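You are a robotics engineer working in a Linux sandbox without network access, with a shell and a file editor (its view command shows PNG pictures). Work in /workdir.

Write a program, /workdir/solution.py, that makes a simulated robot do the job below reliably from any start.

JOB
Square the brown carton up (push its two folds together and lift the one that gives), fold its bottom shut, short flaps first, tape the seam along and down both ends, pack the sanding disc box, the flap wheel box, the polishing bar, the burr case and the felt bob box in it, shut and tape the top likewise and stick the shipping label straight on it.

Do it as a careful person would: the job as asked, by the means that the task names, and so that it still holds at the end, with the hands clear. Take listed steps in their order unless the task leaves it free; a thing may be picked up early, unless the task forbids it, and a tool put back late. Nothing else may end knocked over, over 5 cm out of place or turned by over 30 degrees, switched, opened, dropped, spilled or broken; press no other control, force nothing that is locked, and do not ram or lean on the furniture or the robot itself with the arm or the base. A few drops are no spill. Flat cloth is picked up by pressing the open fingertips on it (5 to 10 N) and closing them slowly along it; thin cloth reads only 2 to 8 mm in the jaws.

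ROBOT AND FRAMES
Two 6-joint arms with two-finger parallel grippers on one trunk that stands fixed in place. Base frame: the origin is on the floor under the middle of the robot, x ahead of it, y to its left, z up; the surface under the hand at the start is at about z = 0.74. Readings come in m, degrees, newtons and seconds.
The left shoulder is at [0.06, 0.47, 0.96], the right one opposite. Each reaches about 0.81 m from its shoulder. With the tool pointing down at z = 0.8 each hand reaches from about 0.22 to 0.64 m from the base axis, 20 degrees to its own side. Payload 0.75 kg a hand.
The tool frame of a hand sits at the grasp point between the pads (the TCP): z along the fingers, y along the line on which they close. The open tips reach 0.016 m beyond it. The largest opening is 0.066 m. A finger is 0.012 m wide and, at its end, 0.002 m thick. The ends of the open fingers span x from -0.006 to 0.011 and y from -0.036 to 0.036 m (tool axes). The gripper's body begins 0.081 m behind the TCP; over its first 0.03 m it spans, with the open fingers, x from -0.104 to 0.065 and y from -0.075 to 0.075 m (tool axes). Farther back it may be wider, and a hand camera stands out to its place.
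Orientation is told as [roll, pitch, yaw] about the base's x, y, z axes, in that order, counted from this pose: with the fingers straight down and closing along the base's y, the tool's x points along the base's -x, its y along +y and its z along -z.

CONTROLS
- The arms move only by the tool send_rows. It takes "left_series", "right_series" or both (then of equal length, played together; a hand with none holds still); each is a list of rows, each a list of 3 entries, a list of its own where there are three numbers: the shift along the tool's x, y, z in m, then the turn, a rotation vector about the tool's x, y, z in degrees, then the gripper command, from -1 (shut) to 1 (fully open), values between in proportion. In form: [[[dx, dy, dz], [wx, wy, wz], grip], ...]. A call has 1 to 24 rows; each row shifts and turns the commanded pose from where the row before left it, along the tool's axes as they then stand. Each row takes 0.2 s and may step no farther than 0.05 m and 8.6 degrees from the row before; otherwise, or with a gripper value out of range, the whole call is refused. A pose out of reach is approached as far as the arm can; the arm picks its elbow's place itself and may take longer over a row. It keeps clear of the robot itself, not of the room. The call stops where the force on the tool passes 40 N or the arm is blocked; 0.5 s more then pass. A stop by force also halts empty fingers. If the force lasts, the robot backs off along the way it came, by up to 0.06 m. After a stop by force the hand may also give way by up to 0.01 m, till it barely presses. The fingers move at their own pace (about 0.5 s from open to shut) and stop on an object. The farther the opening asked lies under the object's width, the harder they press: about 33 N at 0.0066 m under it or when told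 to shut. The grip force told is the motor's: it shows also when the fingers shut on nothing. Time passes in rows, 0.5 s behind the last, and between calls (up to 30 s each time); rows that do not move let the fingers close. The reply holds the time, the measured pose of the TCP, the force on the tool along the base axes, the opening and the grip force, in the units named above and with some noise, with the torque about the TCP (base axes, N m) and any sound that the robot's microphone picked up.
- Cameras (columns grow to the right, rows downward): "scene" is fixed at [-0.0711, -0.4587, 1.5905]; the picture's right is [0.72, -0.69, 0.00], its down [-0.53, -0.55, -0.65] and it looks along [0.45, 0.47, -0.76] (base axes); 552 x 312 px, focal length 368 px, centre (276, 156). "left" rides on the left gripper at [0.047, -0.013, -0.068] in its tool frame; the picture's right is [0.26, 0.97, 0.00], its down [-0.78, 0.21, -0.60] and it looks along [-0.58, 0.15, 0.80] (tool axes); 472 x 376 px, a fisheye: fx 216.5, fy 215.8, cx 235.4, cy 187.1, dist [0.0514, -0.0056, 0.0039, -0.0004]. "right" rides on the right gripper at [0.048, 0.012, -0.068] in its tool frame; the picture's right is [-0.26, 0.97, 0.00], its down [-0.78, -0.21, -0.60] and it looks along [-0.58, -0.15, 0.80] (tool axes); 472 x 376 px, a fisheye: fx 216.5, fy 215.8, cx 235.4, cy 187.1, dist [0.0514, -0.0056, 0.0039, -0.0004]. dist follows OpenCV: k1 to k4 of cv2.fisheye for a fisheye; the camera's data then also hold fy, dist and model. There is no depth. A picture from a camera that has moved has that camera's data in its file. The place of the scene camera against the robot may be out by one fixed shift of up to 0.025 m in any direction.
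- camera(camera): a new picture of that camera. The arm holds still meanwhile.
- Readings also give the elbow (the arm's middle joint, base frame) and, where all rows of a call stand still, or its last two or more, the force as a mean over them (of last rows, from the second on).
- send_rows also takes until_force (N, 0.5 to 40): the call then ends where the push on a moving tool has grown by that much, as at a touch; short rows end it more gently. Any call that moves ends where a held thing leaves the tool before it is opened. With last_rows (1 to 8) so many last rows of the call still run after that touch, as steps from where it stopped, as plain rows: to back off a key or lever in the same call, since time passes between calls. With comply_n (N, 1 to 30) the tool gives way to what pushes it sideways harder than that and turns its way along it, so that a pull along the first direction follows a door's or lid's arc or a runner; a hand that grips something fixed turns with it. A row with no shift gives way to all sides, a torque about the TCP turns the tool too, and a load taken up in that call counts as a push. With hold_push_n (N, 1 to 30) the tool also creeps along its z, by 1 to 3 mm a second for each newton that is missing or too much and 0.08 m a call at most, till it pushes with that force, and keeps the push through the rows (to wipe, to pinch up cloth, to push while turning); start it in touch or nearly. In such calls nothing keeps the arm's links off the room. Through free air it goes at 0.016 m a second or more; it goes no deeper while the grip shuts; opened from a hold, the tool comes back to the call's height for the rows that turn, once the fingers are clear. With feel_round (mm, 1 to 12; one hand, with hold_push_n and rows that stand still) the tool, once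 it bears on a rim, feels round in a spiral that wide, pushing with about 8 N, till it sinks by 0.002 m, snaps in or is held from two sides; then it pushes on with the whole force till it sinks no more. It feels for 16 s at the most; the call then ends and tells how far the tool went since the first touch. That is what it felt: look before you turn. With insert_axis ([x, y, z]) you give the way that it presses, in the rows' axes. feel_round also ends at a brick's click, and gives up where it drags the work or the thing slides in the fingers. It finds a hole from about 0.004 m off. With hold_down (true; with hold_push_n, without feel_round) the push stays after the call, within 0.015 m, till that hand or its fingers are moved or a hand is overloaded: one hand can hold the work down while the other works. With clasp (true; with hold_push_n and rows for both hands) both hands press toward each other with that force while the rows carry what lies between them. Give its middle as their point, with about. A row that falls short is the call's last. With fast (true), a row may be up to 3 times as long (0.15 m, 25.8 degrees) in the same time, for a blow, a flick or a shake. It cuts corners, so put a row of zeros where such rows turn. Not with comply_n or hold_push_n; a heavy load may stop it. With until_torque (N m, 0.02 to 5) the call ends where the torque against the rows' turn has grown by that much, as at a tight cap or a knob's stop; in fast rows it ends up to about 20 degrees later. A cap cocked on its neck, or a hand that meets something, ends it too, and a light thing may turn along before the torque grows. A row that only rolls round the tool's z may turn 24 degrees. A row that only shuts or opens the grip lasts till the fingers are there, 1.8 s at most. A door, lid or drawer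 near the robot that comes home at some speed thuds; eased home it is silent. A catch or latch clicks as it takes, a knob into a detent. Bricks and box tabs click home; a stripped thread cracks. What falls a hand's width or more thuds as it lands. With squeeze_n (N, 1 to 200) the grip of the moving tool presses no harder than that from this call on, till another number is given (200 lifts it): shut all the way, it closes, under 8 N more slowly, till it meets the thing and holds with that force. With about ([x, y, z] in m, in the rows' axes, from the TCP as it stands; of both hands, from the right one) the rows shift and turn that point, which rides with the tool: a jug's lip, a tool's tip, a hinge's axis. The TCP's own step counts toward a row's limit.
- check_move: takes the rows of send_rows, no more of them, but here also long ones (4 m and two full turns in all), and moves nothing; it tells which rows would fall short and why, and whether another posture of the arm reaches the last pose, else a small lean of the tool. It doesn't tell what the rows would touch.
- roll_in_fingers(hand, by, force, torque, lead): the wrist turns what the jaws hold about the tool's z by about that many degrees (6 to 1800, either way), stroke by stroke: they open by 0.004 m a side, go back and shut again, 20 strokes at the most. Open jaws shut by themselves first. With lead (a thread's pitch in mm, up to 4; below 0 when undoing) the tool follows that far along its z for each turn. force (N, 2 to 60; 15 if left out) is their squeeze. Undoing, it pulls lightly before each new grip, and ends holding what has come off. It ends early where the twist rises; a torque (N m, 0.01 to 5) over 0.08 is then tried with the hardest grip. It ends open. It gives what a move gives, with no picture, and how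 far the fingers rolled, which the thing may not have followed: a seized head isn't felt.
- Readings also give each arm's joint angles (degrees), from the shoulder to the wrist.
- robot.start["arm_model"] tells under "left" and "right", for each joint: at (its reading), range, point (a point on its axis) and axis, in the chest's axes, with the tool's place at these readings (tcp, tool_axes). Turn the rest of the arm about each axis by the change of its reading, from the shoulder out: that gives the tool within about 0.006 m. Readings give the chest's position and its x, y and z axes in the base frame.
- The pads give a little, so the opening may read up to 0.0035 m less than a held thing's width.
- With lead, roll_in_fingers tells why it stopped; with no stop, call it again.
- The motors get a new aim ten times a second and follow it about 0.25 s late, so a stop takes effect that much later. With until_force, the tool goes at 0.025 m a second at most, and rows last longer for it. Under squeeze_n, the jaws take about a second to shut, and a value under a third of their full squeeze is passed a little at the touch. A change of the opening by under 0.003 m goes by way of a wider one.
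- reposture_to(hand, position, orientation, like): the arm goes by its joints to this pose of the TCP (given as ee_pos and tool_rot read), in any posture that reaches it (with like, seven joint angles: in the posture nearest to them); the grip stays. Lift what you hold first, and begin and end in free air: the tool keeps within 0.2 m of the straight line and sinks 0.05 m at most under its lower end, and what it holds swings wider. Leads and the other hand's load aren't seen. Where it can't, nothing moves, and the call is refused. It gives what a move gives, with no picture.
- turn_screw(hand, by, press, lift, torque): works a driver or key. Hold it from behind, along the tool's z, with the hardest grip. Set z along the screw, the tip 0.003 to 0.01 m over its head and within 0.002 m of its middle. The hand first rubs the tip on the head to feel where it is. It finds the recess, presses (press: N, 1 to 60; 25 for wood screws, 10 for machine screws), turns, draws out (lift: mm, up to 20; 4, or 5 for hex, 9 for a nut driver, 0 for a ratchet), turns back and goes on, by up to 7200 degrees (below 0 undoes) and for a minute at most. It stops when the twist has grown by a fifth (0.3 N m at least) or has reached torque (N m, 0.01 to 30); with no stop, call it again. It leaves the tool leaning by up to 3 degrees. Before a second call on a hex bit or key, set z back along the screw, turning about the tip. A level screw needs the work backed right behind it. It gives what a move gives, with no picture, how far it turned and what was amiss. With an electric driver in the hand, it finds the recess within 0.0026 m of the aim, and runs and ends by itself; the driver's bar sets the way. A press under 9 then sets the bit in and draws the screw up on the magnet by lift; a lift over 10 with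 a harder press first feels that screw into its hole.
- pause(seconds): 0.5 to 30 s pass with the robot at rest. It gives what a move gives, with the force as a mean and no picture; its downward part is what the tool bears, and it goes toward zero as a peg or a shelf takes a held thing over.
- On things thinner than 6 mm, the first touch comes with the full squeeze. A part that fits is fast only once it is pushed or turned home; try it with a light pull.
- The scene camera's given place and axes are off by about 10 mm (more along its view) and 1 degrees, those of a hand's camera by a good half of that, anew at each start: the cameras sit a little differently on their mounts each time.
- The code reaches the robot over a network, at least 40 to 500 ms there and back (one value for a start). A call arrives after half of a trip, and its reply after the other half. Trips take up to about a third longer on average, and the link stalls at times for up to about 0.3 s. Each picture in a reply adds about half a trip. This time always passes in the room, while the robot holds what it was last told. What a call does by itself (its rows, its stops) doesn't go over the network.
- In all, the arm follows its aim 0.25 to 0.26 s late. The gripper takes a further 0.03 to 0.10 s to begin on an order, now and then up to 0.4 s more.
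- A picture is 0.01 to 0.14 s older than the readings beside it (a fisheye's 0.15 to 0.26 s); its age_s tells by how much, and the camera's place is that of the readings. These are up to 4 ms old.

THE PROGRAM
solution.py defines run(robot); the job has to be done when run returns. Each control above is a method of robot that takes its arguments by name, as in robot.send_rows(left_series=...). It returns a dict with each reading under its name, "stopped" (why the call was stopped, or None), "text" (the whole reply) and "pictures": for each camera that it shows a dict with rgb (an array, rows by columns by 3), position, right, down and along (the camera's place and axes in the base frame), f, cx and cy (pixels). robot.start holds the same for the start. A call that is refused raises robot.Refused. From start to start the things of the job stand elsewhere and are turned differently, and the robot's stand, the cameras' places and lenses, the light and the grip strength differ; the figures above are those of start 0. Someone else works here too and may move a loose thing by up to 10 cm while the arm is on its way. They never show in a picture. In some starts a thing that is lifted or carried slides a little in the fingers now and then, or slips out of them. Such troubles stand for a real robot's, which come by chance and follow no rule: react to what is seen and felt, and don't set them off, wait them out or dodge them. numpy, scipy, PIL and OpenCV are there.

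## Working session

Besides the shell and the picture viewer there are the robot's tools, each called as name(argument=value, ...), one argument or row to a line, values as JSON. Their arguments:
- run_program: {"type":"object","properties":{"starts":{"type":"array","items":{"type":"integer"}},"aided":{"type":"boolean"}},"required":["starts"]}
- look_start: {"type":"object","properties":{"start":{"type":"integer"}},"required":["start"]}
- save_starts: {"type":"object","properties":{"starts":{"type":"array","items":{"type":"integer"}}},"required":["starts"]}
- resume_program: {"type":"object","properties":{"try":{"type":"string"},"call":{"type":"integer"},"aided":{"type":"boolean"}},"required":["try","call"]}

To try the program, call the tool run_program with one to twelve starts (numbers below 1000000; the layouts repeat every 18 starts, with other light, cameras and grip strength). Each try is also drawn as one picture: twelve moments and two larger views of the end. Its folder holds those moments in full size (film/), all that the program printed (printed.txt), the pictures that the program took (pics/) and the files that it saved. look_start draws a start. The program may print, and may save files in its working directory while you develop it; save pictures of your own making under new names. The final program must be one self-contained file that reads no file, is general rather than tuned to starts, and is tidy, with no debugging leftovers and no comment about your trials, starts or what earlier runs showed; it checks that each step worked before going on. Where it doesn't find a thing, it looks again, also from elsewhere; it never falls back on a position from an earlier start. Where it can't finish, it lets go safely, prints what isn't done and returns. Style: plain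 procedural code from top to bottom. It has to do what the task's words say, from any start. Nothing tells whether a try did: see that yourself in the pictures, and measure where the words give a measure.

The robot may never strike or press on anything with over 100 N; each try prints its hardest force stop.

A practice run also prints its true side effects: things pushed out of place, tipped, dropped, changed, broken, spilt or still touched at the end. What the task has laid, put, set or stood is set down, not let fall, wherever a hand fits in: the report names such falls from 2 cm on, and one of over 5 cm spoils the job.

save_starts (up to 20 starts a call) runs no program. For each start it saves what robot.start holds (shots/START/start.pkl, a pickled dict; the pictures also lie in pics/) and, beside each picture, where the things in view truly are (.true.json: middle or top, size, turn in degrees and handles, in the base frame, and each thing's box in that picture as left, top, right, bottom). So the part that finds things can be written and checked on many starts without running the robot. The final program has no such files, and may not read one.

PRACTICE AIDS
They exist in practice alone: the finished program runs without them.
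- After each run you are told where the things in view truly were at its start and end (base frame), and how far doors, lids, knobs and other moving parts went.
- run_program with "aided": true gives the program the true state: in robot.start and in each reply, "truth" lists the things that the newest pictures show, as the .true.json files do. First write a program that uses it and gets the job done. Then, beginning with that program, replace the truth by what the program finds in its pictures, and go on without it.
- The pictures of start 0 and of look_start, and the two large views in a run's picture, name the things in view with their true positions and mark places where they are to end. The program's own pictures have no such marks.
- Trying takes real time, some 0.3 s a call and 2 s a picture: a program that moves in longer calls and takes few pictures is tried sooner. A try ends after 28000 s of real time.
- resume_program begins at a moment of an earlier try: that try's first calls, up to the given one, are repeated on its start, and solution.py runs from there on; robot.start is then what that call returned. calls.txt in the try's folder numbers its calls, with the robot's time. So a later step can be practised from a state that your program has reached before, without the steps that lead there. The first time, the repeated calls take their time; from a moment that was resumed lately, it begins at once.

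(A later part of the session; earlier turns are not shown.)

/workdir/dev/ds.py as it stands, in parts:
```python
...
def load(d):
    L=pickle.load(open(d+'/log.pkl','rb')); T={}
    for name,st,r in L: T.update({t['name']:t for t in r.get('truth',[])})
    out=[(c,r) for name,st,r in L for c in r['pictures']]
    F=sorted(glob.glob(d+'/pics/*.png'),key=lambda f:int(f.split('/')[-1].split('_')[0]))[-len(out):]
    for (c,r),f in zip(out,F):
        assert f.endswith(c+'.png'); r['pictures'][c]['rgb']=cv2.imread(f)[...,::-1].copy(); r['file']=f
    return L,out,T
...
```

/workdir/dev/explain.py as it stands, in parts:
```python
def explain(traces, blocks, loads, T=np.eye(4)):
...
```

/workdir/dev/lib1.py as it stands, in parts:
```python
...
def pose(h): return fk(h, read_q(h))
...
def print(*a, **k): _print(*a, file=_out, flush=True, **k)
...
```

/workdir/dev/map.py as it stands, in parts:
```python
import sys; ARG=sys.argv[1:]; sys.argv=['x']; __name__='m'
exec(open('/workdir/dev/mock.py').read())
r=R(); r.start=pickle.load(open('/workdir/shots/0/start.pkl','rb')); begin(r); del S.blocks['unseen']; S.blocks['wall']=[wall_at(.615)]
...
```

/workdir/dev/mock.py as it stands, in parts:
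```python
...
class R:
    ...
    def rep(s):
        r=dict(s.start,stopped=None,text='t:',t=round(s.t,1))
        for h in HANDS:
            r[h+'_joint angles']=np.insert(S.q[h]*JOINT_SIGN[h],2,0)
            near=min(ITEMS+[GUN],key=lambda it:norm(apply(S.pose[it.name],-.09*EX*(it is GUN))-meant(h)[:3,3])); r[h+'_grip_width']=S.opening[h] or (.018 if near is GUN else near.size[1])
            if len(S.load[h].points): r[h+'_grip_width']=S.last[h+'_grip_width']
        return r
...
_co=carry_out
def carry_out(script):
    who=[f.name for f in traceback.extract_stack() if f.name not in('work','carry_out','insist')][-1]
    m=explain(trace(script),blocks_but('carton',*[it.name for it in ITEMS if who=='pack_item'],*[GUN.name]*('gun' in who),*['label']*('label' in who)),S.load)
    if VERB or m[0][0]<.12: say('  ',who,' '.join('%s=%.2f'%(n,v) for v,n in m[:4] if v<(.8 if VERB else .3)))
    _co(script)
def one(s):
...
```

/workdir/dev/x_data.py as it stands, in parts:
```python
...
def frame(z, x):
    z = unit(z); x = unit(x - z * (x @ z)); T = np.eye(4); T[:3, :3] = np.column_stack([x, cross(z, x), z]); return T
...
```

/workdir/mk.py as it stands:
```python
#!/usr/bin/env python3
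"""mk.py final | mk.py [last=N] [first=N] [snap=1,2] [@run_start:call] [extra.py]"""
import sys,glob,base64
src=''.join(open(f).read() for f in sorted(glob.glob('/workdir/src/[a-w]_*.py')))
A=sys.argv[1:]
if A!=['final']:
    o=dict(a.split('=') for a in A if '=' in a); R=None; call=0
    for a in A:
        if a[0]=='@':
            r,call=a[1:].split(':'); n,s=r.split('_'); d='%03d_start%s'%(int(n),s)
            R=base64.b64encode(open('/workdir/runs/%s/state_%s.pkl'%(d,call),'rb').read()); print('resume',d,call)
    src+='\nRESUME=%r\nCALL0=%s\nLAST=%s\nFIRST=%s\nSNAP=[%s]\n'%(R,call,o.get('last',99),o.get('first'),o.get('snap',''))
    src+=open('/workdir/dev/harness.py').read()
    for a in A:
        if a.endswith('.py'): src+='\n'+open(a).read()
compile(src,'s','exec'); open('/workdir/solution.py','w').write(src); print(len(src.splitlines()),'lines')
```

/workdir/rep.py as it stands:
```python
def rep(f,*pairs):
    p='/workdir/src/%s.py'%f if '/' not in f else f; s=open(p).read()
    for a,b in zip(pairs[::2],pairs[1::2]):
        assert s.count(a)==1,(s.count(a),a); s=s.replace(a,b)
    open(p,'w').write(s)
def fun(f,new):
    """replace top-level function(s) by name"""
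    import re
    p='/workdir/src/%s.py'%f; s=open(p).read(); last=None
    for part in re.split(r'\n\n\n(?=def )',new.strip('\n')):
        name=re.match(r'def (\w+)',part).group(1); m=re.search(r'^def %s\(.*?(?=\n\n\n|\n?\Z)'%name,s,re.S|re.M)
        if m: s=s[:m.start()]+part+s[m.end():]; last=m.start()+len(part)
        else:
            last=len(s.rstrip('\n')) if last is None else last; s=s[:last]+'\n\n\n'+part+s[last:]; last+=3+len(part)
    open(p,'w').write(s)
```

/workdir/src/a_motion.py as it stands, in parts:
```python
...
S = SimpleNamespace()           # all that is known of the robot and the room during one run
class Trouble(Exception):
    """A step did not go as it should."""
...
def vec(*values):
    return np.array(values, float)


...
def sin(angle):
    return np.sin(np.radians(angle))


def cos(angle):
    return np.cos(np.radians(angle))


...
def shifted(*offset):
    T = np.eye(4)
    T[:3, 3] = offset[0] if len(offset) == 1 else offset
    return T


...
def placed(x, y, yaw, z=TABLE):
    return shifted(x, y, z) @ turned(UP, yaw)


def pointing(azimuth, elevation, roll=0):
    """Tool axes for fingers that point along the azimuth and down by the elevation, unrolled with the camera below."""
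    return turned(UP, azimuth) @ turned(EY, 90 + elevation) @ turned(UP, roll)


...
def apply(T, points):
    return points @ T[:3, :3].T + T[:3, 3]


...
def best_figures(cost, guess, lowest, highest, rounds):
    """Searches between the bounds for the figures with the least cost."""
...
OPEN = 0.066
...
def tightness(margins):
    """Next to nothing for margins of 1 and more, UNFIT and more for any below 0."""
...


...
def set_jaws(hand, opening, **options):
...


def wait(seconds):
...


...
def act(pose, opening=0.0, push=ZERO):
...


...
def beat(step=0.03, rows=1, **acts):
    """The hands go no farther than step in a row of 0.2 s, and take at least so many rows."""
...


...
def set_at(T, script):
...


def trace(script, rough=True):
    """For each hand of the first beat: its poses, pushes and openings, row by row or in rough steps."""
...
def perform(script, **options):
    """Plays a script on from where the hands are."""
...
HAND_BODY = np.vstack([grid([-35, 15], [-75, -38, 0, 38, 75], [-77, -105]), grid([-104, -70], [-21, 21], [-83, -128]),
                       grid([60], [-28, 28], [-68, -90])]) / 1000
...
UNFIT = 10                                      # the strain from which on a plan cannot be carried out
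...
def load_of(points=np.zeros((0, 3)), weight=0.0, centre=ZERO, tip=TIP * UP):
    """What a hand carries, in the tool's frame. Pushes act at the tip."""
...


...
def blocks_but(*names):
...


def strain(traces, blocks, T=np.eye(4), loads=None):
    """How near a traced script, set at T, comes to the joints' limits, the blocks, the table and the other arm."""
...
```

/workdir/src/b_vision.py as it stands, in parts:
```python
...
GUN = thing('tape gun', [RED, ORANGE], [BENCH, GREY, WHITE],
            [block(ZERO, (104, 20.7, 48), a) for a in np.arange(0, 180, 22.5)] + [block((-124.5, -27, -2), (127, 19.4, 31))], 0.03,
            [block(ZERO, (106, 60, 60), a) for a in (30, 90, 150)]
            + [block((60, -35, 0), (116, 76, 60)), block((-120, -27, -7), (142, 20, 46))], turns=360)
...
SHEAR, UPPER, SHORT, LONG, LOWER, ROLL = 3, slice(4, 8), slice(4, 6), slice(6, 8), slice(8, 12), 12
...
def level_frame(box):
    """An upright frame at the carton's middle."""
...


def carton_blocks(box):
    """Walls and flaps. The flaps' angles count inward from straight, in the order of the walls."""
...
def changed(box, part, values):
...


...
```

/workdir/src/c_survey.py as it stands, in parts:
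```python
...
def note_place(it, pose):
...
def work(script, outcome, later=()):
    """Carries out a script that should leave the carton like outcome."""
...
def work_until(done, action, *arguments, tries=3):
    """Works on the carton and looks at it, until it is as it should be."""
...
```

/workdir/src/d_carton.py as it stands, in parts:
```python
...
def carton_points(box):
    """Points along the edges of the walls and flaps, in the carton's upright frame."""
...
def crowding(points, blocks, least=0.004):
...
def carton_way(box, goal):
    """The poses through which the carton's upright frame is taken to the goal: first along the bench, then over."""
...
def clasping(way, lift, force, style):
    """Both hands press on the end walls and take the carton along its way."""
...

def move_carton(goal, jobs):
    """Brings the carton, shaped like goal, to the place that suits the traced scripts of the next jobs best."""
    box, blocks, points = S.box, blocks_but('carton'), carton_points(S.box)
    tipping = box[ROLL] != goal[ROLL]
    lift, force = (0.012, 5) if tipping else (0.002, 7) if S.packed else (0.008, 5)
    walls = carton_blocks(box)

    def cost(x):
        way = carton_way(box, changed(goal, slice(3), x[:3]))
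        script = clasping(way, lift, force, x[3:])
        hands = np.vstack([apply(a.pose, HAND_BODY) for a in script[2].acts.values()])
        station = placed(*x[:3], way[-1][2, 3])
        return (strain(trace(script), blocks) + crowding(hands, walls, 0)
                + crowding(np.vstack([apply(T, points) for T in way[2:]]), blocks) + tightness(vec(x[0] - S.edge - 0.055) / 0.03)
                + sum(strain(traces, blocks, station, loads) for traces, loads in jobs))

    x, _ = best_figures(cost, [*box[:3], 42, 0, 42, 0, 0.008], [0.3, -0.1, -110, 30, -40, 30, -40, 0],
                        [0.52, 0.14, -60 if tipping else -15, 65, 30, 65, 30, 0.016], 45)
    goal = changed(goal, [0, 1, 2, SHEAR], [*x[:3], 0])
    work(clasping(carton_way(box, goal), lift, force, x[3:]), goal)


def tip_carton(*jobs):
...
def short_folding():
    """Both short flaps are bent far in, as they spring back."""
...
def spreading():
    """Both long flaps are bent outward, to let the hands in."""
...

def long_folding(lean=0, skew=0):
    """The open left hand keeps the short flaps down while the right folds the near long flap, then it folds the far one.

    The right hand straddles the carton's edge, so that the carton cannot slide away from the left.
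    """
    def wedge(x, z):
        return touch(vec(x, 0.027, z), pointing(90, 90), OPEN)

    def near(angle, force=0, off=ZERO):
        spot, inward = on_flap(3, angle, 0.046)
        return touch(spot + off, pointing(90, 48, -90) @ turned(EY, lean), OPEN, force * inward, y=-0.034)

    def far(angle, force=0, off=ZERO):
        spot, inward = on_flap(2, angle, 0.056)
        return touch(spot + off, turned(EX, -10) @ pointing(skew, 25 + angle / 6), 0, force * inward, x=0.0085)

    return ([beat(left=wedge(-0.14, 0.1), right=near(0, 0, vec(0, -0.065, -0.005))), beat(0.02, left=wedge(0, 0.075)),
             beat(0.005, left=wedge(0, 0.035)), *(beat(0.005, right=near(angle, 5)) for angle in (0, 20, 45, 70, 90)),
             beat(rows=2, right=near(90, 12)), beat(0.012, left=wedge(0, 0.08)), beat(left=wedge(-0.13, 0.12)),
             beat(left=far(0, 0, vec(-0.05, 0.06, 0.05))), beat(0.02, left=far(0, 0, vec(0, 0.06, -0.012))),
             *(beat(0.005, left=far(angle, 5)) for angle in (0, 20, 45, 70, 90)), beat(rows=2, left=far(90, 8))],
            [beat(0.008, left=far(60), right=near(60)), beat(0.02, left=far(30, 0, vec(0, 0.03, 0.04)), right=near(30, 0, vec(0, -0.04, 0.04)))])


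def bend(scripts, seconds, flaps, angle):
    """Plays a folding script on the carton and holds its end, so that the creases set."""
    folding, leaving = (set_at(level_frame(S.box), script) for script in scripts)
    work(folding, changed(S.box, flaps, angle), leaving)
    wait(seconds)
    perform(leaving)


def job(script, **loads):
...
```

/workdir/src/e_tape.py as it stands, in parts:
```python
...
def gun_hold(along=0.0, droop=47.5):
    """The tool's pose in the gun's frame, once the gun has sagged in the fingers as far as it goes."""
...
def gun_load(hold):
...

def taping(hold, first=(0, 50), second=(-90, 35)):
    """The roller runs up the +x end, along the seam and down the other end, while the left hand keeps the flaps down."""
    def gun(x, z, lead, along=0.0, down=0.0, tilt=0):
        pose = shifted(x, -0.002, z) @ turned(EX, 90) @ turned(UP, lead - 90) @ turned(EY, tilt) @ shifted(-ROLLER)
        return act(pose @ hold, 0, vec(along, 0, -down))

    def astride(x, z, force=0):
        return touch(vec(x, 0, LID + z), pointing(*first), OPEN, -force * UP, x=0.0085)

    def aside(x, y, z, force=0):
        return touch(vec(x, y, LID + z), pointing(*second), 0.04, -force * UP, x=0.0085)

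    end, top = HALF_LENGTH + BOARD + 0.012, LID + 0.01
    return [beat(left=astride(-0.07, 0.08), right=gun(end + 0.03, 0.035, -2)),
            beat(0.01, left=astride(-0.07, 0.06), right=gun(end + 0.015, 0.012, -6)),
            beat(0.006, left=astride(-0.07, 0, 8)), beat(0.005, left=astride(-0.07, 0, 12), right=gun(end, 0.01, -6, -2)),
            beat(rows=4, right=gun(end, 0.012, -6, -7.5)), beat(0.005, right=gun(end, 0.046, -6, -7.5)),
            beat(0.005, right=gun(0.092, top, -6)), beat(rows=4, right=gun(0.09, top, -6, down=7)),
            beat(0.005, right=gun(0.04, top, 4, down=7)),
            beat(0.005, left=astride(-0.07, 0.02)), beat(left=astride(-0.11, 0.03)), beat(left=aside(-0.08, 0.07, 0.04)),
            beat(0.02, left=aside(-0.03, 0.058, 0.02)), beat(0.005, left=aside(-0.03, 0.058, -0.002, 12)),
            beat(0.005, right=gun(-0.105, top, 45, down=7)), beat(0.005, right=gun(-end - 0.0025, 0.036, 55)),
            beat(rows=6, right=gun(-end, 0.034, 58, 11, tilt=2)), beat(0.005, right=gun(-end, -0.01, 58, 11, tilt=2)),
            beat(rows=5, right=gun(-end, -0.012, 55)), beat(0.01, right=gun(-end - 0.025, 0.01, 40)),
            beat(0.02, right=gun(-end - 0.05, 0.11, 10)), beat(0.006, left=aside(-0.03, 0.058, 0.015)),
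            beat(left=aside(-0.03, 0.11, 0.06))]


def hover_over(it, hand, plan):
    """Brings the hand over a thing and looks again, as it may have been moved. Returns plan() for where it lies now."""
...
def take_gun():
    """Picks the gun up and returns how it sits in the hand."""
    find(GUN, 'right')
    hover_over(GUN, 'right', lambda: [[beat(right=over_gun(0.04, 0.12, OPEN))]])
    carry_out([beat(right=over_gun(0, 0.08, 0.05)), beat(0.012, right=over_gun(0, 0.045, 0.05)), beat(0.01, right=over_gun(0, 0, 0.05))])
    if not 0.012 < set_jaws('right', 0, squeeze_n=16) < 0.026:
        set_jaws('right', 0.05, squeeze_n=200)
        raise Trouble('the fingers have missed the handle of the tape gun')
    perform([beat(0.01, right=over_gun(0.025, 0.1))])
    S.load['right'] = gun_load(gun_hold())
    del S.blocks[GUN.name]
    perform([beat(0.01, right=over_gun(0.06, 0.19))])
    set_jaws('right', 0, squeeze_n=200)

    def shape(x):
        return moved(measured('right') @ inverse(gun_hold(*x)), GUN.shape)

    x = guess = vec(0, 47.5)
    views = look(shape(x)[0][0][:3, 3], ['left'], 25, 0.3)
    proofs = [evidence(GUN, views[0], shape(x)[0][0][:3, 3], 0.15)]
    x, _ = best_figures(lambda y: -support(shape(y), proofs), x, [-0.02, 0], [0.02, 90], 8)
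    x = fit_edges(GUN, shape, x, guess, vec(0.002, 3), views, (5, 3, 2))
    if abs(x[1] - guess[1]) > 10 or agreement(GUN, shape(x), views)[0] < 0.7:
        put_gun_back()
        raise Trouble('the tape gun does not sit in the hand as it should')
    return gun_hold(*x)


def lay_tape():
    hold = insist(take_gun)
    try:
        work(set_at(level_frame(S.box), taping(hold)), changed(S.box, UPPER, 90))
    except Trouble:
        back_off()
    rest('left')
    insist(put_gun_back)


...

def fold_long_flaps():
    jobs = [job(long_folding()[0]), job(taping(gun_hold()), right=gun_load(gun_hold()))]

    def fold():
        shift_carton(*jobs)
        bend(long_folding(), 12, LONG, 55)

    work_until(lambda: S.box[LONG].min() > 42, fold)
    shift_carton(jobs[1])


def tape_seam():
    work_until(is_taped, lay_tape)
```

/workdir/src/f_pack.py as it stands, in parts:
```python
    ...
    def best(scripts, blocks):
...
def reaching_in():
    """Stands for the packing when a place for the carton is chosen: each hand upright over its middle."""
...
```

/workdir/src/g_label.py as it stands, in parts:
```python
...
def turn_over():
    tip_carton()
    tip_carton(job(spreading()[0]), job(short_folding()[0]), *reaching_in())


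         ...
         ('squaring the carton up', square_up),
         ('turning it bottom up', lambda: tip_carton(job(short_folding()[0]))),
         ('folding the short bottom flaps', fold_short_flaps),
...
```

```bash
cd /workdir && cat > /tmp/e.py <<'EOF'
from rep import *
fun('d_carton','''def job(*scripts, **loads):
    """Ways to do one piece of work on the carton, and what the hands carry meanwhile."""
    return SimpleNamespace(ways=[trace(script) for script in scripts], loads=loads)


def strains(task, station):
    return [strain(traces, blocks_but('carton'), station, task.loads) for traces in task.ways]


def move_carton(goal, jobs):
    """Brings the carton, shaped like goal, to the place that suits the next jobs best. Tells whether it got so far."""
    box, blocks, points = S.box, blocks_but('carton'), carton_points(S.box)
    tipping = box[ROLL] != goal[ROLL]
    lift, force = (0.012, 5) if tipping else (0.002, 7) if S.packed else (0.008, 5)
    walls = carton_blocks(box)

    def cost(x):
        way = carton_way(box, changed(goal, slice(3), x[:3]))
        script = clasping(way, lift, force, x[3:])
        hands = np.vstack([apply(a.pose, HAND_BODY) for a in script[2].acts.values()])
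        return (strain(trace(script), blocks) + crowding(hands, walls, 0)
                + crowding(np.vstack([apply(T, points) for T in way[1:]]), blocks) + tightness(vec(x[0] - S.edge - 0.055) / 0.03)
                + sum(min(strains(task, placed(*x[:3], way[-1][2, 3]))) for task in jobs))

    x = [*box[:3], 42, 0, 42, 0, 0.008]
    for good in (3, 5, UNFIT, UNFIT):
        x, least = best_figures(cost, x, [0.32, -0.1, -110, 30, -40, 30, -40, 0], [0.52, 0.14, -15, 65, 30, 65, 30, 0.016], 35)
        if least < good:
            break
    if least > 3 * UNFIT:
        raise Trouble('there is no place for the carton at which the work can go on')
    goal = changed(goal, [0, 1, 2, SHEAR], [*x[:3], 0])
    work(clasping(carton_way(box, goal), lift, force, x[3:]), goal)


def shift_carton(*jobs):
    def worst():
        return max(min(strains(task, level_frame(S.box))) for task in jobs)

    if worst() > 3:
        work_until(lambda: worst() < 2 * UNFIT, lambda: move_carton(S.box, jobs))


def bend(ways, seconds, flaps, angle):
    """Plays the easiest of some folding scripts on the carton and holds its end, so that the creases set."""
    shift_carton(folding_job(ways))
    scripts = ways[np.argmin(strains(folding_job(ways), level_frame(S.box)))]
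    folding, leaving = (set_at(level_frame(S.box), script) for script in scripts)
    work(folding, changed(S.box, flaps, angle), leaving)
    wait(seconds)
    perform(leaving)


def fold_short_flaps():
    work_until(lambda: S.box[SHORT].min() > 55, bend, SHORT_FOLDING, 12, SHORT, 81)


def spread_long_flaps():
    work_until(lambda: S.box[LONG].max() < -22, bend, SPREADING, 0.5, LONG, -37)


def fold_long_flaps():
    work_until(lambda: S.box[LONG].min() > 42, bend, LONG_FOLDING, 12, LONG, 55)
''')
s=open('src/d_carton.py').read()
import re
# move job/strains before move_carton
m=re.search(r'def job\(.*?\n\n\ndef strains\(.*?\n\n\n',s,re.S); blk=m.group(0); s=s.replace(blk,''); s=s.replace('def move_carton',blk+'def move_carton')
s=s.replace('def bend(','''SHORT_FOLDING, SPREADING = [short_folding()], [spreading()]
LONG_FOLDING = [long_folding(0, 0), long_folding(-25, 15)]


def folding_job(ways):
    return job(*(folding for folding, _ in ways))


def bend(''').replace('def long_folding(lean=0, skew=0)','def long_folding(lean, skew)').replace(' Tells whether it got so far.','')
open('src/d_carton.py','w').write(s)
s=open('src/e_tape.py').read()
s=s[:s.index('def fold_long_flaps')]+'''def tape_seam():
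    work_until(is_taped, lay_tape)
'''
s=s.replace("first=(0, 50)","first=(-25, 65)").replace("def lay_tape():\n","def lay_tape():\n    shift_carton(job(taping(gun_hold()), right=gun_load(gun_hold())))\n")
open('src/e_tape.py','w').write(s)
rep('g_label',"tip_carton(job(spreading()[0]), job(short_folding()[0]), *reaching_in())","tip_carton(folding_job(SPREADING), folding_job(SHORT_FOLDING), folding_job(LONG_FOLDING), *reaching_in())",
 "tip_carton(job(short_folding()[0])))","tip_carton(folding_job(SHORT_FOLDING), folding_job(LONG_FOLDING)))")
rep('dev/mock.py',"def carry_out(script):","def carry_out(script,later=()):","m=explain(trace(script),","m=explain(trace([*script,*later]),","    _co(script)","    _co(script,later)")
EOF
python /tmp/e.py 2>&1 | tail -3; PYTHONPATH=. python /tmp/e.py; time python dev/mock.py 0 13 -v
```

```text
== 0 [  0.432  -0.004 -77.84 ] edge 0.31
   open_carton 
   open_carton 
  squaring the carton up [  0.4    -0.045 -94.528] sim 76 cpu 3
   move_carton 
  turning it bottom up [  0.417   0.095 -79.804] sim 123 cpu 11
   bend 
  folding the short bottom flaps [  0.417   0.095 -79.804] sim 155 cpu 0
   bend 
  folding the long bottom flaps [  0.417   0.095 -79.804] sim 204 cpu 0
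   move_carton 
   take_gun 
  TROUBLE Trouble: the right arm cannot go straight to where it is needed
   take_gun 
  TROUBLE Trouble: the right arm cannot go straight to where it is needed
   take_gun 
  TROUBLE Trouble: the right arm cannot go straight to where it is needed
  TROUBLE Trouble: the right arm cannot go straight to where it is needed
   take_gun 
  TROUBLE Trouble: the right arm cannot go straight to where it is needed
   take_gun 
  TROUBLE Trouble: the right arm cannot go straight to where it is needed
   take_gun 
  TROUBLE Trouble: the right arm cannot go straight to where it is needed
  TROUBLE Trouble: the right arm cannot go straight to where it is needed
   take_gun 
  TROUBLE Trouble: the right arm cannot go straight to where it is needed
   take_gun 
  TROUBLE Trouble: the right arm cannot go straight to where it is needed
   take_gun 
  TROUBLE Trouble: the right arm cannot go straight to where it is needed
  TROUBLE Trouble: the right arm cannot go straight to where it is needed
Traceback (most recent call last):
  File "/workdir/dev/mock.py", line 47, in one
    try: step()
         ~~~~^^
  File "/workdir/src/e_tape.py", line 128, in tape_seam
    work_until(is_taped, lay_tape)
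    ~~~~~~~~~~^^^^^^^^^^^^^^^^^^^^
  File "/workdir/src/c_survey.py", line 310, in work_until
    raise Trouble('the carton does not take the shape that it should')
Trouble: the carton does not take the shape that it should

 total sim 561 pics 38 cpu 25
== 13 [  0.345   0.075 -90.   ] edge 0.18
   open_carton 
   open_carton r.robot@3/32=0.70
  squaring the carton up [  0.331   0.028 -89.811] sim 80 cpu 4
   move_carton 
  turning it bottom up [  0.367   0.078 -89.867] sim 117 cpu 11
   bend 
  folding the short bottom flaps [  0.367   0.078 -89.867] sim 164 cpu 0
   bend 
  folding the long bottom flaps [  0.367   0.078 -89.867] sim 212 cpu 0
   move_carton 
   take_gun 
   lay_tape 
   put_gun_back 
  taping the bottom [  0.361  -0.004 -28.226] sim 351 cpu 11
   move_carton 
   move_carton r.tape g@2/17=0.33 r.jump@7/17=0.64 r.tape g@2/17=0.67
  turning it top up [  0.366   0.001 -78.871] sim 433 cpu 46
   bend hands@1/10=0.67
  spreading the top flaps [  0.366   0.001 -78.871] sim 450 cpu 0
   sanding disc box [1. 1.] (-24, np.float64(1.9632753905101792))
   pack_item 
   pack_item l.q6(-161)@5/6=0.64
   flap wheel box [1. 1.] (-6, np.float64(2.2064512489904704))
   pack_item 
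   pack_item l.q5(107)@0/6=0.02
   polishing bar [1. 1.] (30, np.float64(2.32066021471615))
   pack_item l.label@2/3=0.48
   pack_item 
   burr case [1. 1.] (12, np.float64(1.4341800825874422))
   pack_item r.robot@2/3=0.60
   pack_item 
   felt bob box [1. 1.] (-18, np.float64(2.1750407017887046))
   pack_item 
   pack_item 
  packing the five things [  0.366   0.001 -78.871] sim 645 cpu 3
   bend 
  folding the short top flaps [  0.366   0.001 -78.871] sim 692 cpu 0
   move_carton 
   bend 
  folding the long top flaps [  0.445   0.092 -75.4  ] sim 759 cpu 9
   move_carton 
   take_gun 
   lay_tape 
   put_gun_back 
  taping the top [  0.43   -0.027 -34.475] sim 906 cpu 10
   stick_label 
   stick_label 
  sticking the label on [  0.43   -0.027 -34.475] sim 974 cpu 2
 total sim 974 pics 67 cpu 98Traceback (most recent call last):
  File "/tmp/e.py", line 81, in <module>
    s=s[:s.index('def fold_long_flaps')]+'''def tape_seam():
         ~~~~~~~^^^^^^^^^^^^^^^^^^^^^^^
ValueError: substring not found

real	1m38.400s
user	1m57.706s
sys	0m5.664s
```

```bash
cd /workdir && grep -n "^def \|^[A-Z_]* *[=,]" src/d_carton.py src/e_tape.py; ls /tmp/rep.py; echo $PYTHONPATH; python - <<'EOF'
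import pickle,numpy as np
np.set_printoptions(precision=3,suppress=True)
L=pickle.load(open('dev/layouts.pkl','rb'))
for s in range(18):
    G=L[s]['tape gun']; h=G[:3,3]+G[:3,:3]@[-.087,-.0275,0]; d=h-[.06,-.47,0]
    print(s,G[:2,3],'yaw %.0f'%np.degrees(np.arctan2(G[1,0],G[0,0])),'grasp',h[:2],'reach %.3f az %.0f'%(np.hypot(*d[:2]),np.degrees(np.arctan2(d[1],d[0]))),'flat',L[s]['flat'],'edge %.2f'%L[s]['edge'])
EOF
```

```text
src/d_carton.py:5:def carton_points(box):
src/d_carton.py:11:def crowding(points, blocks, least=0.004):
src/d_carton.py:15:def squaring(opened, left_roll, right_roll, floor=0.0):
src/d_carton.py:53:def dragging(start, goal, style):
src/d_carton.py:66:def open_carton():
src/d_carton.py:116:def tipped(box):
src/d_carton.py:122:def carton_way(box, goal):
src/d_carton.py:130:def clasping(way, lift, force, style):
src/d_carton.py:146:def job(*scripts, **loads):
src/d_carton.py:151:def strains(task, station):
src/d_carton.py:155:def move_carton(goal, jobs):
src/d_carton.py:181:def tip_carton(*jobs):
src/d_carton.py:186:def shift_carton(*jobs):
src/d_carton.py:196:def on_flap(wall, angle, radius, off=0.003):
src/d_carton.py:202:def short_folding():
src/d_carton.py:214:def spreading():
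src/d_carton.py:225:def long_folding(lean, skew):
src/d_carton.py:249:SHORT_FOLDING, SPREADING = [short_folding()], [spreading()]
src/d_carton.py:250:LONG_FOLDING = [long_folding(0, 0), long_folding(-25, 15)]
src/d_carton.py:253:def folding_job(ways):
src/d_carton.py:257:SHORT_FOLDING, SPREADING = [short_folding()], [spreading()]
src/d_carton.py:258:LONG_FOLDING = [long_folding(0, 0), long_folding(-25, 15)]
src/d_carton.py:261:def folding_job(ways):
src/d_carton.py:265:def bend(ways, seconds, flaps, angle):
src/d_carton.py:275:def fold_short_flaps():
src/d_carton.py:279:def spread_long_flaps():
src/d_carton.py:283:def fold_long_flaps():
src/e_tape.py:5:ROLLER = vec(0.105, -0.061, 0)                  # in the gun's frame, whose origin is the middle of the roll
src/e_tape.py:6:GUN_GRASP = shifted(-0.087, -0.0275, -0.006) @ pointing(0, 90, 180)
src/e_tape.py:9:def gun_hold(along=0.0, droop=47.5):
src/e_tape.py:14:def gun_load(hold):
src/e_tape.py:20:def taping(hold, first=(-25, 65), second=(-90, 35)):
src/e_tape.py:48:def hover_over(it, hand, plan):
src/e_tape.py:61:def over_gun(x, z, opening=0.0):
src/e_tape.py:65:def put_gun_back():
src/e_tape.py:77:def take_gun():
src/e_tape.py:105:def lay_tape():
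src/e_tape.py:116:def is_taped():
src/e_tape.py:127:def tape_seam():
0 [ 0.625 -0.212] yaw 0 grasp [ 0.538 -0.24 ] reach 0.531 az 26 flat [  0.432  -0.004 -77.84 ] edge 0.31
1 [ 0.548 -0.255] yaw 0 grasp [ 0.462 -0.282] reach 0.443 az 25 flat [  0.495   0.025 -90.   ] edge 0.31
2 [ 0.549 -0.255] yaw 0 grasp [ 0.463 -0.282] reach 0.444 az 25 flat [  0.495   0.025 -90.   ] edge 0.31
3 [ 0.509 -0.211] yaw 11 grasp [ 0.429 -0.255] reach 0.427 az 30 flat [  0.338  -0.017 -73.034] edge 0.21
4 [ 0.59  -0.175] yaw 16 grasp [ 0.514 -0.226] reach 0.516 az 28 flat [  0.356  -0.01  -88.761] edge 0.26
5 [ 0.455 -0.183] yaw 2 grasp [ 0.369 -0.214] reach 0.402 az 40 flat [  0.328   0.055 -79.723] edge 0.18
6 [ 0.545 -0.204] yaw 3 grasp [ 0.459 -0.236] reach 0.463 az 30 flat [   0.342    0.066 -100.886] edge 0.22
7 [ 0.515 -0.238] yaw -4 grasp [ 0.426 -0.259] reach 0.423 az 30 flat [  0.314  -0.    -88.132] edge 0.21
8 [ 0.637 -0.266] yaw 7 grasp [ 0.554 -0.304] reach 0.521 az 19 flat [  0.468  -0.01  -90.31 ] edge 0.31
9 [ 0.49  -0.139] yaw 8 grasp [ 0.407 -0.178] reach 0.454 az 40 flat [   0.406    0.095 -116.98 ] edge 0.22
10 [ 0.399 -0.255] yaw 0 grasp [ 0.312 -0.282] reach 0.315 az 37 flat [  0.345   0.025 -90.   ] edge 0.17
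11 [ 0.449 -0.255] yaw 0 grasp [ 0.362 -0.282] reach 0.356 az 32 flat [  0.395   0.025 -90.   ] edge 0.22
12 [ 0.555 -0.199] yaw 0 grasp [ 0.469 -0.227] reach 0.475 az 31 flat [  0.443   0.134 -54.678] edge 0.22
13 [ 0.398 -0.204] yaw 0 grasp [ 0.311 -0.232] reach 0.346 az 43 flat [  0.345   0.075 -90.   ] edge 0.18
14 [ 0.425 -0.249] yaw 0 grasp [ 0.339 -0.277] reach 0.339 az 35 flat [  0.345   0.025 -90.   ] edge 0.17
15 [ 0.395 -0.189] yaw -2 grasp [ 0.307 -0.213] reach 0.356 az 46 flat [   0.344    0.094 -116.565] edge 0.16
16 [ 0.419 -0.223] yaw -5 grasp [ 0.33  -0.242] reach 0.353 az 40 flat [  0.404   0.038 -75.888] edge 0.16
17 [ 0.535 -0.229] yaw 0 grasp [ 0.449 -0.257] reach 0.443 az 29 flat [   0.366   -0.07  -119.476] edge 0.23ls: cannot access '/tmp/rep.py': No such file or directory
```

```bash
cd /workdir && cat > /tmp/e.py <<'EOF'
from rep import *
s=open('src/d_carton.py').read()
blk=s[s.index('SHORT_FOLDING, SPREADING ='):s.rindex('SHORT_FOLDING, SPREADING =')]; s=s.replace(blk+blk,blk); open('src/d_carton.py','w').write(s)
rep('e_tape',"GUN_GRASP = shifted(-0.087, -0.0275, -0.006) @ pointing(0, 90, 180)\n","DROOP = 47.5                                    # the gun sags in the fingers until its handle meets the hand\n")
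fun('e_tape','''def gun_hold(along=0.0, droop=DROOP):
    """The tool's pose in the gun's frame."""
    return shifted(vec(along - 0.087, -0.0275, -0.006) - vec(0.0045, 0.0015, 0.005) * droop / DROOP) @ pointing(0, 90 - droop, 180)


def over_gun(lean, angle, z, opening=0.0):
    """The hand on the handle, or z above it, when the gun stands on its roller at that angle."""
    return act(S.pose[GUN.name] @ shifted(0.192 * (1 - cos(angle)), 0, 0.192 * sin(angle) + z) @ gun_hold(0, lean), opening)


def gun_picking():
    """Scripts to come down on the gun's handle and to lift it, with the hand leaning as suits the arm best."""
    def scripts(lean):
        return ([beat(step, right=over_gun(lean, 0, z, opening)) for z, opening, step in ((0.11, OPEN, 0.02), (0.045, 0.05, 0.015), (0, 0.05, 0.01))],
                [*(beat(0.009, right=over_gun(lean, angle, 0)) for angle in np.linspace(0, DROOP - lean, 5)),
                 beat(0.012, right=over_gun(lean, DROOP - lean, 0.015)), beat(0.012, right=over_gun(lean, DROOP - lean, 0.055))])

    return scripts(min((0, 10, 20, 30), key=lambda lean: strain(trace(sum(scripts(lean), [])), blocks_but(GUN.name)) + lean / 200))


def put_gun_back():
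    """Sets the roller down first and lets the gun turn in a light grip until it lies."""
    reaching, lifting = gun_picking()
    carry_out(lifting[:-3:-1])
    set_jaws('right', 0, squeeze_n=12)
    perform(lifting[-3::-1])
    S.load['right'] = load_of()
    set_jaws('right', 0.05, squeeze_n=200)
    note_place(GUN, S.pose[GUN.name])
    perform(reaching[1::-1])
''')
rep('e_tape','''    hover_over(GUN, 'right', lambda: [[beat(right=over_gun(0.04, 0.12, OPEN))]])
    carry_out([beat(right=over_gun(0, 0.08, 0.05)), beat(0.012, right=over_gun(0, 0.045, 0.05)), beat(0.01, right=over_gun(0, 0, 0.05))])
''','''    reaching, lifting = hover_over(GUN, 'right', gun_picking)
    carry_out(reaching, lifting)
''','''    perform([beat(0.01, right=over_gun(0.025, 0.1))])
''','''    perform(lifting[:4])
''','''    perform([beat(0.01, right=over_gun(0.06, 0.19))])
''','''    perform(lifting[4:])
''',"vec(0, 47.5)","vec(0, DROOP)")
EOF
python /tmp/e.py; ./mk.py last=5 snap=4,5; (python dev/mock.py 0 1 3 4 5 6 7 8 9 10 11 12 14 15 16 17 > /tmp/mock.txt 2>&1 &)
```

```text
1827 lines
```

run_program(
  starts=[0,13,2,5],
  aided=true,
)

```text
start 0: the program ran to its end; ended at 621 s after 204 calls; force stops 0; side effects: none; picture: runs/048_start0/film.png
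truly, at the start (base frame, m): brown carton middle [0.416, 0.069, 0.742], turned -78.0 degrees; sanding disc box middle [0.366, 0.286, 0.759], turned 85.0 degrees; brown carton inside top [0.375, 0.06, 0.818], turned -78.0 degrees; flap wheel box middle [0.613, 0.482, 0.758], turned -36.0 degrees; polishing bar middle [0.442, 0.352, 0.753], turned -75.0 degrees; burr case middle [0.424, -0.353, 0.751], turned 5.0 degrees; felt bob box middle [0.446, -0.469, 0.757], turned 173.0 degrees; shipping label middle [0.572, 0.32, 0.815], turned -108.0 degrees; brown carton back bottom flap middle [0.363, -0.095, 0.751], turned to 0.0 degrees (shut 90.0, open 0.0); brown carton back wall middle [0.448, -0.077, 0.751], turned to 178.0 degrees (shut 90.0, open 0.0); brown carton front bottom flap middle [0.332, 0.051, 0.742], turned to 0.0 degrees (shut 90.0, open 0.0); brown carton left bottom flap middle [0.328, 0.086, 0.748], turned to 0.0 degrees (shut 90.0, open 0.0); brown carton back top flap middle [0.532, -0.06, 0.751], turned to 0.0 degrees (shut 90.0, open 0.0); brown carton left wall middle [0.409, 0.104, 0.748], turned to 2.0 degrees (shut 90.0, open 0.0); brown carton left top flap middle [0.49, 0.121, 0.748], turned to 0.0 degrees (shut 90.0, open 0.0); red tape gun middle [0.59, -0.223, 0.769], turned 0.0 degrees
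truly, at the end (base frame, m): brown carton middle [0.254, -0.052, 0.864], turned -48.0 degrees; sanding disc box middle [0.366, 0.286, 0.759], turned 85.0 degrees; brown carton inside top [0.311, -0.001, 0.906], turned -48.0 degrees; flap wheel box middle [0.613, 0.482, 0.758], turned -36.0 degrees; polishing bar middle [0.442, 0.352, 0.753], turned -75.0 degrees; felt bob box middle [0.446, -0.469, 0.757], turned 173.0 degrees; shipping label middle [0.572, 0.32, 0.815], turned -108.0 degrees; brown carton right bottom flap middle [0.364, -0.057, 0.908], turned to 89.9 degrees (shut 90.0, open 0.0); brown carton left bottom flap middle [0.262, 0.05, 0.908], turned to 89.9 degrees (shut 90.0, open 0.0); brown carton right wall middle [0.388, -0.086, 0.864], turned to 87.4 degrees (shut 90.0, open 0.0); brown carton left wall middle [0.238, 0.08, 0.864], turned to 87.4 degrees (shut 90.0, open 0.0); brown carton back bottom flap middle [0.344, 0.02, 0.912], turned to 90.2 degrees (shut 90.0, open 0.0); brown carton front bottom flap middle [0.282, -0.027, 0.912], turned to 90.2 degrees (shut 90.0, open 0.0); brown carton right top flap middle [0.388, -0.086, 0.782], turned to 0.0 degrees (shut 90.0, open 0.0); brown carton back wall middle [0.372, 0.046, 0.864], turned to 92.6 degrees (shut 90.0, open 0.0); brown carton left top flap middle [0.238, 0.08, 0.782], turned to -0.0 degrees (shut 90.0, open 0.0)
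truly, parts that move: brown carton back bottom flap turns from 90 (shut) to 0 (open) degrees: 0 at the start, 0 to 90.4 on the way, 90.2 at the end; brown carton back wall turns from 90 (shut) to 0 (open) degrees: 178 at the start, 45 to 178 on the way, 92.6 at the end; brown carton front bottom flap turns from 90 (shut) to 0 (open) degrees: 0 at the start, 0 to 90.4 on the way, 90.2 at the end; brown carton left bottom flap turns from 90 (shut) to 0 (open) degrees: 0 at the start, 0 to 133.5 on the way, 89.9 at the end; brown carton back top flap turns from 90 (shut) to 0 (open) degrees: 0 at the start, 0 to 1.8 on the way, 0.6 at the end; brown carton left wall turns from 90 (shut) to 0 (open) degrees: 2 at the start, 2 to 135 on the way, 87.4 at the end; brown carton left top flap turns from 90 (shut) to 0 (open) degrees: 0 at the start, 0 to 0 on the way, -0 at the end; brown carton front top flap turns from 90 (shut) to 0 (open) degrees: 0 at the start, 0 to 3.6 on the way, 1.8 at the end
ok

start 13: the program ran to its end; ended at 1035 s after 416 calls; force stops 0; side effects: none; picture: runs/048_start13/film.png
truly, at the start (base frame, m): brown carton middle [0.345, 0.15, 0.742], turned -90.0 degrees; sanding disc box middle [0.244, 0.519, 0.759], turned 133.0 degrees; brown carton inside top [0.303, 0.15, 0.818], turned -90.0 degrees; flap wheel box middle [0.354, 0.532, 0.758], turned -36.0 degrees; polishing bar middle [0.556, 0.234, 0.753], turned 130.0 degrees; burr case middle [0.271, -0.387, 0.751], turned 114.0 degrees; felt bob box middle [0.384, -0.366, 0.757], turned -19.0 degrees; shipping label middle [0.473, 0.395, 0.815], turned -90.0 degrees; brown carton back wall middle [0.345, 0.0, 0.751], turned to 178.0 degrees (shut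 90.0, open 0.0); brown carton back top flap middle [0.431, 0.0, 0.751], turned to 0.0 degrees (shut 90.0, open 0.0); brown carton back bottom flap middle [0.259, 0.0, 0.751], turned to 0.0 degrees (shut 90.0, open 0.0); brown carton front top flap middle [0.431, 0.15, 0.742], turned to 0.0 degrees (shut 90.0, open 0.0); brown carton left wall middle [0.345, 0.185, 0.748], turned to 2.0 degrees (shut 90.0, open 0.0); brown carton front bottom flap middle [0.259, 0.15, 0.742], turned to 0.0 degrees (shut 90.0, open 0.0); brown carton left top flap middle [0.428, 0.185, 0.748], turned to 0.0 degrees (shut 90.0, open 0.0); red tape gun middle [0.363, -0.215, 0.769], turned 0.0 degrees
truly, at the end (base frame, m): brown carton middle [0.321, -0.077, 0.864], turned -28.0 degrees; sanding disc box middle [0.244, 0.519, 0.759], turned 133.0 degrees; flap wheel box middle [0.354, 0.532, 0.758], turned -36.0 degrees; polishing bar middle [0.556, 0.234, 0.753], turned 130.0 degrees; burr case middle [0.271, -0.387, 0.751], turned 114.0 degrees; felt bob box middle [0.384, -0.366, 0.757], turned -19.0 degrees; shipping label middle [0.473, 0.395, 0.815], turned -90.0 degrees; brown carton front bottom flap middle [0.335, -0.05, 0.935], turned to 52.7 degrees (shut 90.0, open 0.0); brown carton back bottom flap middle [0.379, 0.032, 0.935], turned to 52.6 degrees (shut 90.0, open 0.0); brown carton left bottom flap middle [0.292, 0.025, 0.91], turned to 87.2 degrees (shut 90.0, open 0.0); brown carton right bottom flap middle [0.422, -0.044, 0.91], turned to 87.2 degrees (shut 90.0, open 0.0); brown carton left wall middle [0.258, 0.043, 0.864], turned to 89.9 degrees (shut 90.0, open 0.0); brown carton back wall middle [0.393, 0.059, 0.864], turned to 90.1 degrees (shut 90.0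, open 0.0); brown carton front top flap middle [0.321, -0.076, 0.778], turned to 1.3 degrees (shut 90.0, open 0.0); red tape gun middle [0.382, -0.193, 0.769], turned -2.0 degrees; brown carton left top flap middle [0.258, 0.043, 0.782], turned to -0.0 degrees (shut 90.0, open 0.0)
truly, parts that move: brown carton back wall turns from 90 (shut) to 0 (open) degrees: 178 at the start, 45 to 178 on the way, 90.1 at the end; brown carton back top flap turns from 90 (shut) to 0 (open) degrees: 0 at the start, 0 to 1.2 on the way, 0.5 at the end; brown carton back bottom flap turns from 90 (shut) to 0 (open) degrees: 0 at the start, 0 to 90.4 on the way, 52.6 at the end; brown carton front top flap turns from 90 (shut) to 0 (open) degrees: 0 at the start, -0.2 to 2.4 on the way, 1.3 at the end; brown carton left wall turns from 90 (shut) to 0 (open) degrees: 2 at the start, 2 to 135 on the way, 89.9 at the end; brown carton front bottom flap turns from 90 (shut) to 0 (open) degrees: 0 at the start, 0 to 90.4 on the way, 52.7 at the end; brown carton left top flap turns from 90 (shut) to 0 (open) degrees: 0 at the start, 0 to 0 on the way, -0 at the end; brown carton left bottom flap turns from 90 (shut) to 0 (open) degrees: 0 at the start, 0 to 133.4 on the way, 87.2 at the end
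FAILED in 5: the carton does not take the shape that it should

start 2: the program ran to its end; ended at 709 s after 229 calls; force stops 1, the hardest at 40 N; side effects: none; picture: runs/048_start2/film.png
truly, at the start (base frame, m): sanding disc box middle [0.699, 0.207, 0.759], turned -122.0 degrees; brown carton inside top [0.453, 0.1, 0.818], turned -90.0 degrees; flap wheel box middle [0.505, 0.411, 0.758], turned -146.0 degrees; polishing bar middle [0.509, 0.304, 0.753], turned -40.0 degrees; burr case middle [0.384, -0.454, 0.751], turned 40.0 degrees; felt bob box middle [0.563, -0.44, 0.757], turned -24.0 degrees; shipping label middle [0.623, 0.345, 0.815], turned -90.0 degrees; brown carton back bottom flap middle [0.409, -0.05, 0.751], turned to 0.0 degrees (shut 90.0, open 0.0); brown carton left bottom flap middle [0.413, 0.135, 0.748], turned to 0.0 degrees (shut 90.0, open 0.0); brown carton left wall middle [0.495, 0.135, 0.748], turned to 2.0 degrees (shut 90.0, open 0.0); brown carton front bottom flap middle [0.409, 0.1, 0.742], turned to 0.0 degrees (shut 90.0, open 0.0); brown carton back wall middle [0.495, -0.05, 0.751], turned to 178.0 degrees (shut 90.0, open 0.0); brown carton left top flap middle [0.577, 0.135, 0.748], turned to 0.0 degrees (shut 90.0, open 0.0); label feeder middle [0.661, 0.345, 0.777], turned -90.0 degrees; brown carton front top flap middle [0.581, 0.1, 0.742], turned to 0.0 degrees (shut 90.0, open 0.0); brown carton back top flap middle [0.581, -0.05, 0.751], turned to 0.0 degrees (shut 90.0, open 0.0)
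truly, at the end (base frame, m): brown carton middle [0.271, -0.06, 0.864], turned -34.0 degrees; sanding disc box middle [0.699, 0.207, 0.759], turned -122.0 degrees; brown carton inside top [0.314, 0.004, 0.906], turned -34.0 degrees; flap wheel box middle [0.505, 0.411, 0.758], turned -146.0 degrees; polishing bar middle [0.509, 0.304, 0.753], turned -40.0 degrees; burr case middle [0.384, -0.454, 0.751], turned 40.0 degrees; felt bob box middle [0.563, -0.44, 0.757], turned -24.0 degrees; shipping label middle [0.623, 0.345, 0.815], turned -90.0 degrees; brown carton right bottom flap middle [0.378, -0.038, 0.908], turned to 89.7 degrees (shut 90.0, open 0.0); brown carton left bottom flap middle [0.254, 0.042, 0.908], turned to 89.7 degrees (shut 90.0, open 0.0); brown carton right wall middle [0.409, -0.06, 0.864], turned to 88.2 degrees (shut 90.0, open 0.0); brown carton left wall middle [0.223, 0.065, 0.864], turned to 88.2 degrees (shut 90.0, open 0.0); brown carton front bottom flap middle [0.292, -0.028, 0.912], turned to 89.8 degrees (shut 90.0, open 0.0); brown carton back bottom flap middle [0.339, 0.033, 0.912], turned to 89.9 degrees (shut 90.0, open 0.0); brown carton back wall middle [0.36, 0.065, 0.864], turned to 91.8 degrees (shut 90.0, open 0.0); brown carton right top flap middle [0.409, -0.06, 0.782], turned to -0.0 degrees (shut 90.0, open 0.0)
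truly, parts that move: brown carton back bottom flap turns from 90 (shut) to 0 (open) degrees: 0 at the start, 0 to 90.3 on the way, 89.9 at the end; brown carton left bottom flap turns from 90 (shut) to 0 (open) degrees: 0 at the start, 0 to 134.2 on the way, 89.7 at the end; brown carton left wall turns from 90 (shut) to 0 (open) degrees: 2 at the start, 2 to 135 on the way, 88.2 at the end; brown carton front bottom flap turns from 90 (shut) to 0 (open) degrees: 0 at the start, -1.4 to 90.3 on the way, 89.8 at the end; brown carton back wall turns from 90 (shut) to 0 (open) degrees: 178 at the start, 45 to 178 on the way, 91.8 at the end; brown carton left top flap turns from 90 (shut) to 0 (open) degrees: 0 at the start, 0 to 0 on the way, -0 at the end; brown carton front top flap turns from 90 (shut) to 0 (open) degrees: 0 at the start, -1.8 to 11.8 on the way, 0.4 at the end; brown carton back top flap turns from 90 (shut) to 0 (open) degrees: 0 at the start, -0.6 to 0.8 on the way, 0.8 at the end
ok

start 5: the program ran to its end; ended at 895 s after 343 calls; force stops 1, the hardest at 40 N; side effects: none; picture: runs/048_start5/film.png
truly, at the start (base frame, m): brown carton middle [0.314, 0.129, 0.742], turned -80.0 degrees; sanding disc box middle [0.217, 0.325, 0.759], turned -117.0 degrees; brown carton inside top [0.273, 0.121, 0.818], turned -80.0 degrees; flap wheel box middle [0.332, 0.39, 0.758], turned 84.0 degrees; polishing bar middle [0.242, 0.57, 0.753], turned -93.0 degrees; burr case middle [0.422, -0.354, 0.751], turned 5.0 degrees; felt bob box middle [0.224, -0.393, 0.757], turned -86.0 degrees; shipping label middle [0.479, 0.358, 0.815], turned -105.0 degrees; label feeder middle [0.516, 0.348, 0.777], turned -105.0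 degrees; brown carton left top flap middle [0.389, 0.178, 0.748], turned to 0.0 degrees (shut 90.0, open 0.0); red tape gun middle [0.42, -0.195, 0.769], turned 2.0 degrees; brown carton left wall middle [0.308, 0.163, 0.748], turned to 2.0 degrees (shut 90.0, open 0.0); brown carton front top flap middle [0.399, 0.144, 0.742], turned to 0.0 degrees (shut 90.0, open 0.0); brown carton left bottom flap middle [0.227, 0.149, 0.748], turned to 0.0 degrees (shut 90.0, open 0.0); depth sleeve middle [0.415, -0.82, 0.797], turned -90.0 degrees; brown carton front bottom flap middle [0.229, 0.113, 0.742], turned to 0.0 degrees (shut 90.0, open 0.0)
truly, at the end (base frame, m): brown carton middle [0.276, -0.039, 0.864], turned -24.0 degrees; sanding disc box middle [0.218, 0.321, 0.759], turned -123.0 degrees; brown carton inside top [0.308, 0.031, 0.906], turned -24.0 degrees; flap wheel box middle [0.332, 0.39, 0.758], turned 84.0 degrees; polishing bar middle [0.242, 0.57, 0.753], turned -93.0 degrees; burr case middle [0.422, -0.354, 0.751], turned 5.0 degrees; felt bob box middle [0.224, -0.393, 0.757], turned -86.0 degrees; shipping label middle [0.479, 0.358, 0.815], turned -105.0 degrees; brown carton right bottom flap middle [0.377, 0.001, 0.908], turned to 89.7 degrees (shut 90.0, open 0.0); brown carton left bottom flap middle [0.242, 0.06, 0.908], turned to 89.7 degrees (shut 90.0, open 0.0); brown carton right wall middle [0.412, -0.015, 0.864], turned to 88.5 degrees (shut 90.0, open 0.0); brown carton left wall middle [0.208, 0.077, 0.864], turned to 88.5 degrees (shut 90.0, open 0.0); brown carton front bottom flap middle [0.292, -0.004, 0.912], turned to 89.6 degrees (shut 90.0, open 0.0); brown carton back bottom flap middle [0.327, 0.065, 0.912], turned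 to 89.7 degrees (shut 90.0, open 0.0); brown carton back wall middle [0.343, 0.1, 0.864], turned to 91.5 degrees (shut 90.0, open 0.0); brown carton right top flap middle [0.411, -0.015, 0.782], turned to -0.0 degrees (shut 90.0, open 0.0)
truly, parts that move: brown carton left top flap turns from 90 (shut) to 0 (open) degrees: 0 at the start, 0 to 0.3 on the way, 0.1 at the end; brown carton left wall turns from 90 (shut) to 0 (open) degrees: 2 at the start, 2 to 135 on the way, 88.5 at the end; brown carton front top flap turns from 90 (shut) to 0 (open) degrees: 0 at the start, -2.7 to 14.1 on the way, 0.6 at the end; brown carton left bottom flap turns from 90 (shut) to 0 (open) degrees: 0 at the start, 0 to 133.7 on the way, 89.7 at the end; brown carton front bottom flap turns from 90 (shut) to 0 (open) degrees: 0 at the start, 0 to 90.3 on the way, 89.6 at the end; brown carton right wall turns from 90 (shut) to 0 (open) degrees: 2 at the start, 2 to 135 on the way, 88.5 at the end; brown carton right bottom flap turns from 90 (shut) to 0 (open) degrees: -0 at the start, -0 to 133.6 on the way, 89.7 at the end; brown carton back wall turns from 90 (shut) to 0 (open) degrees: 178 at the start, 45 to 178 on the way, 91.5 at the end
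ok
```

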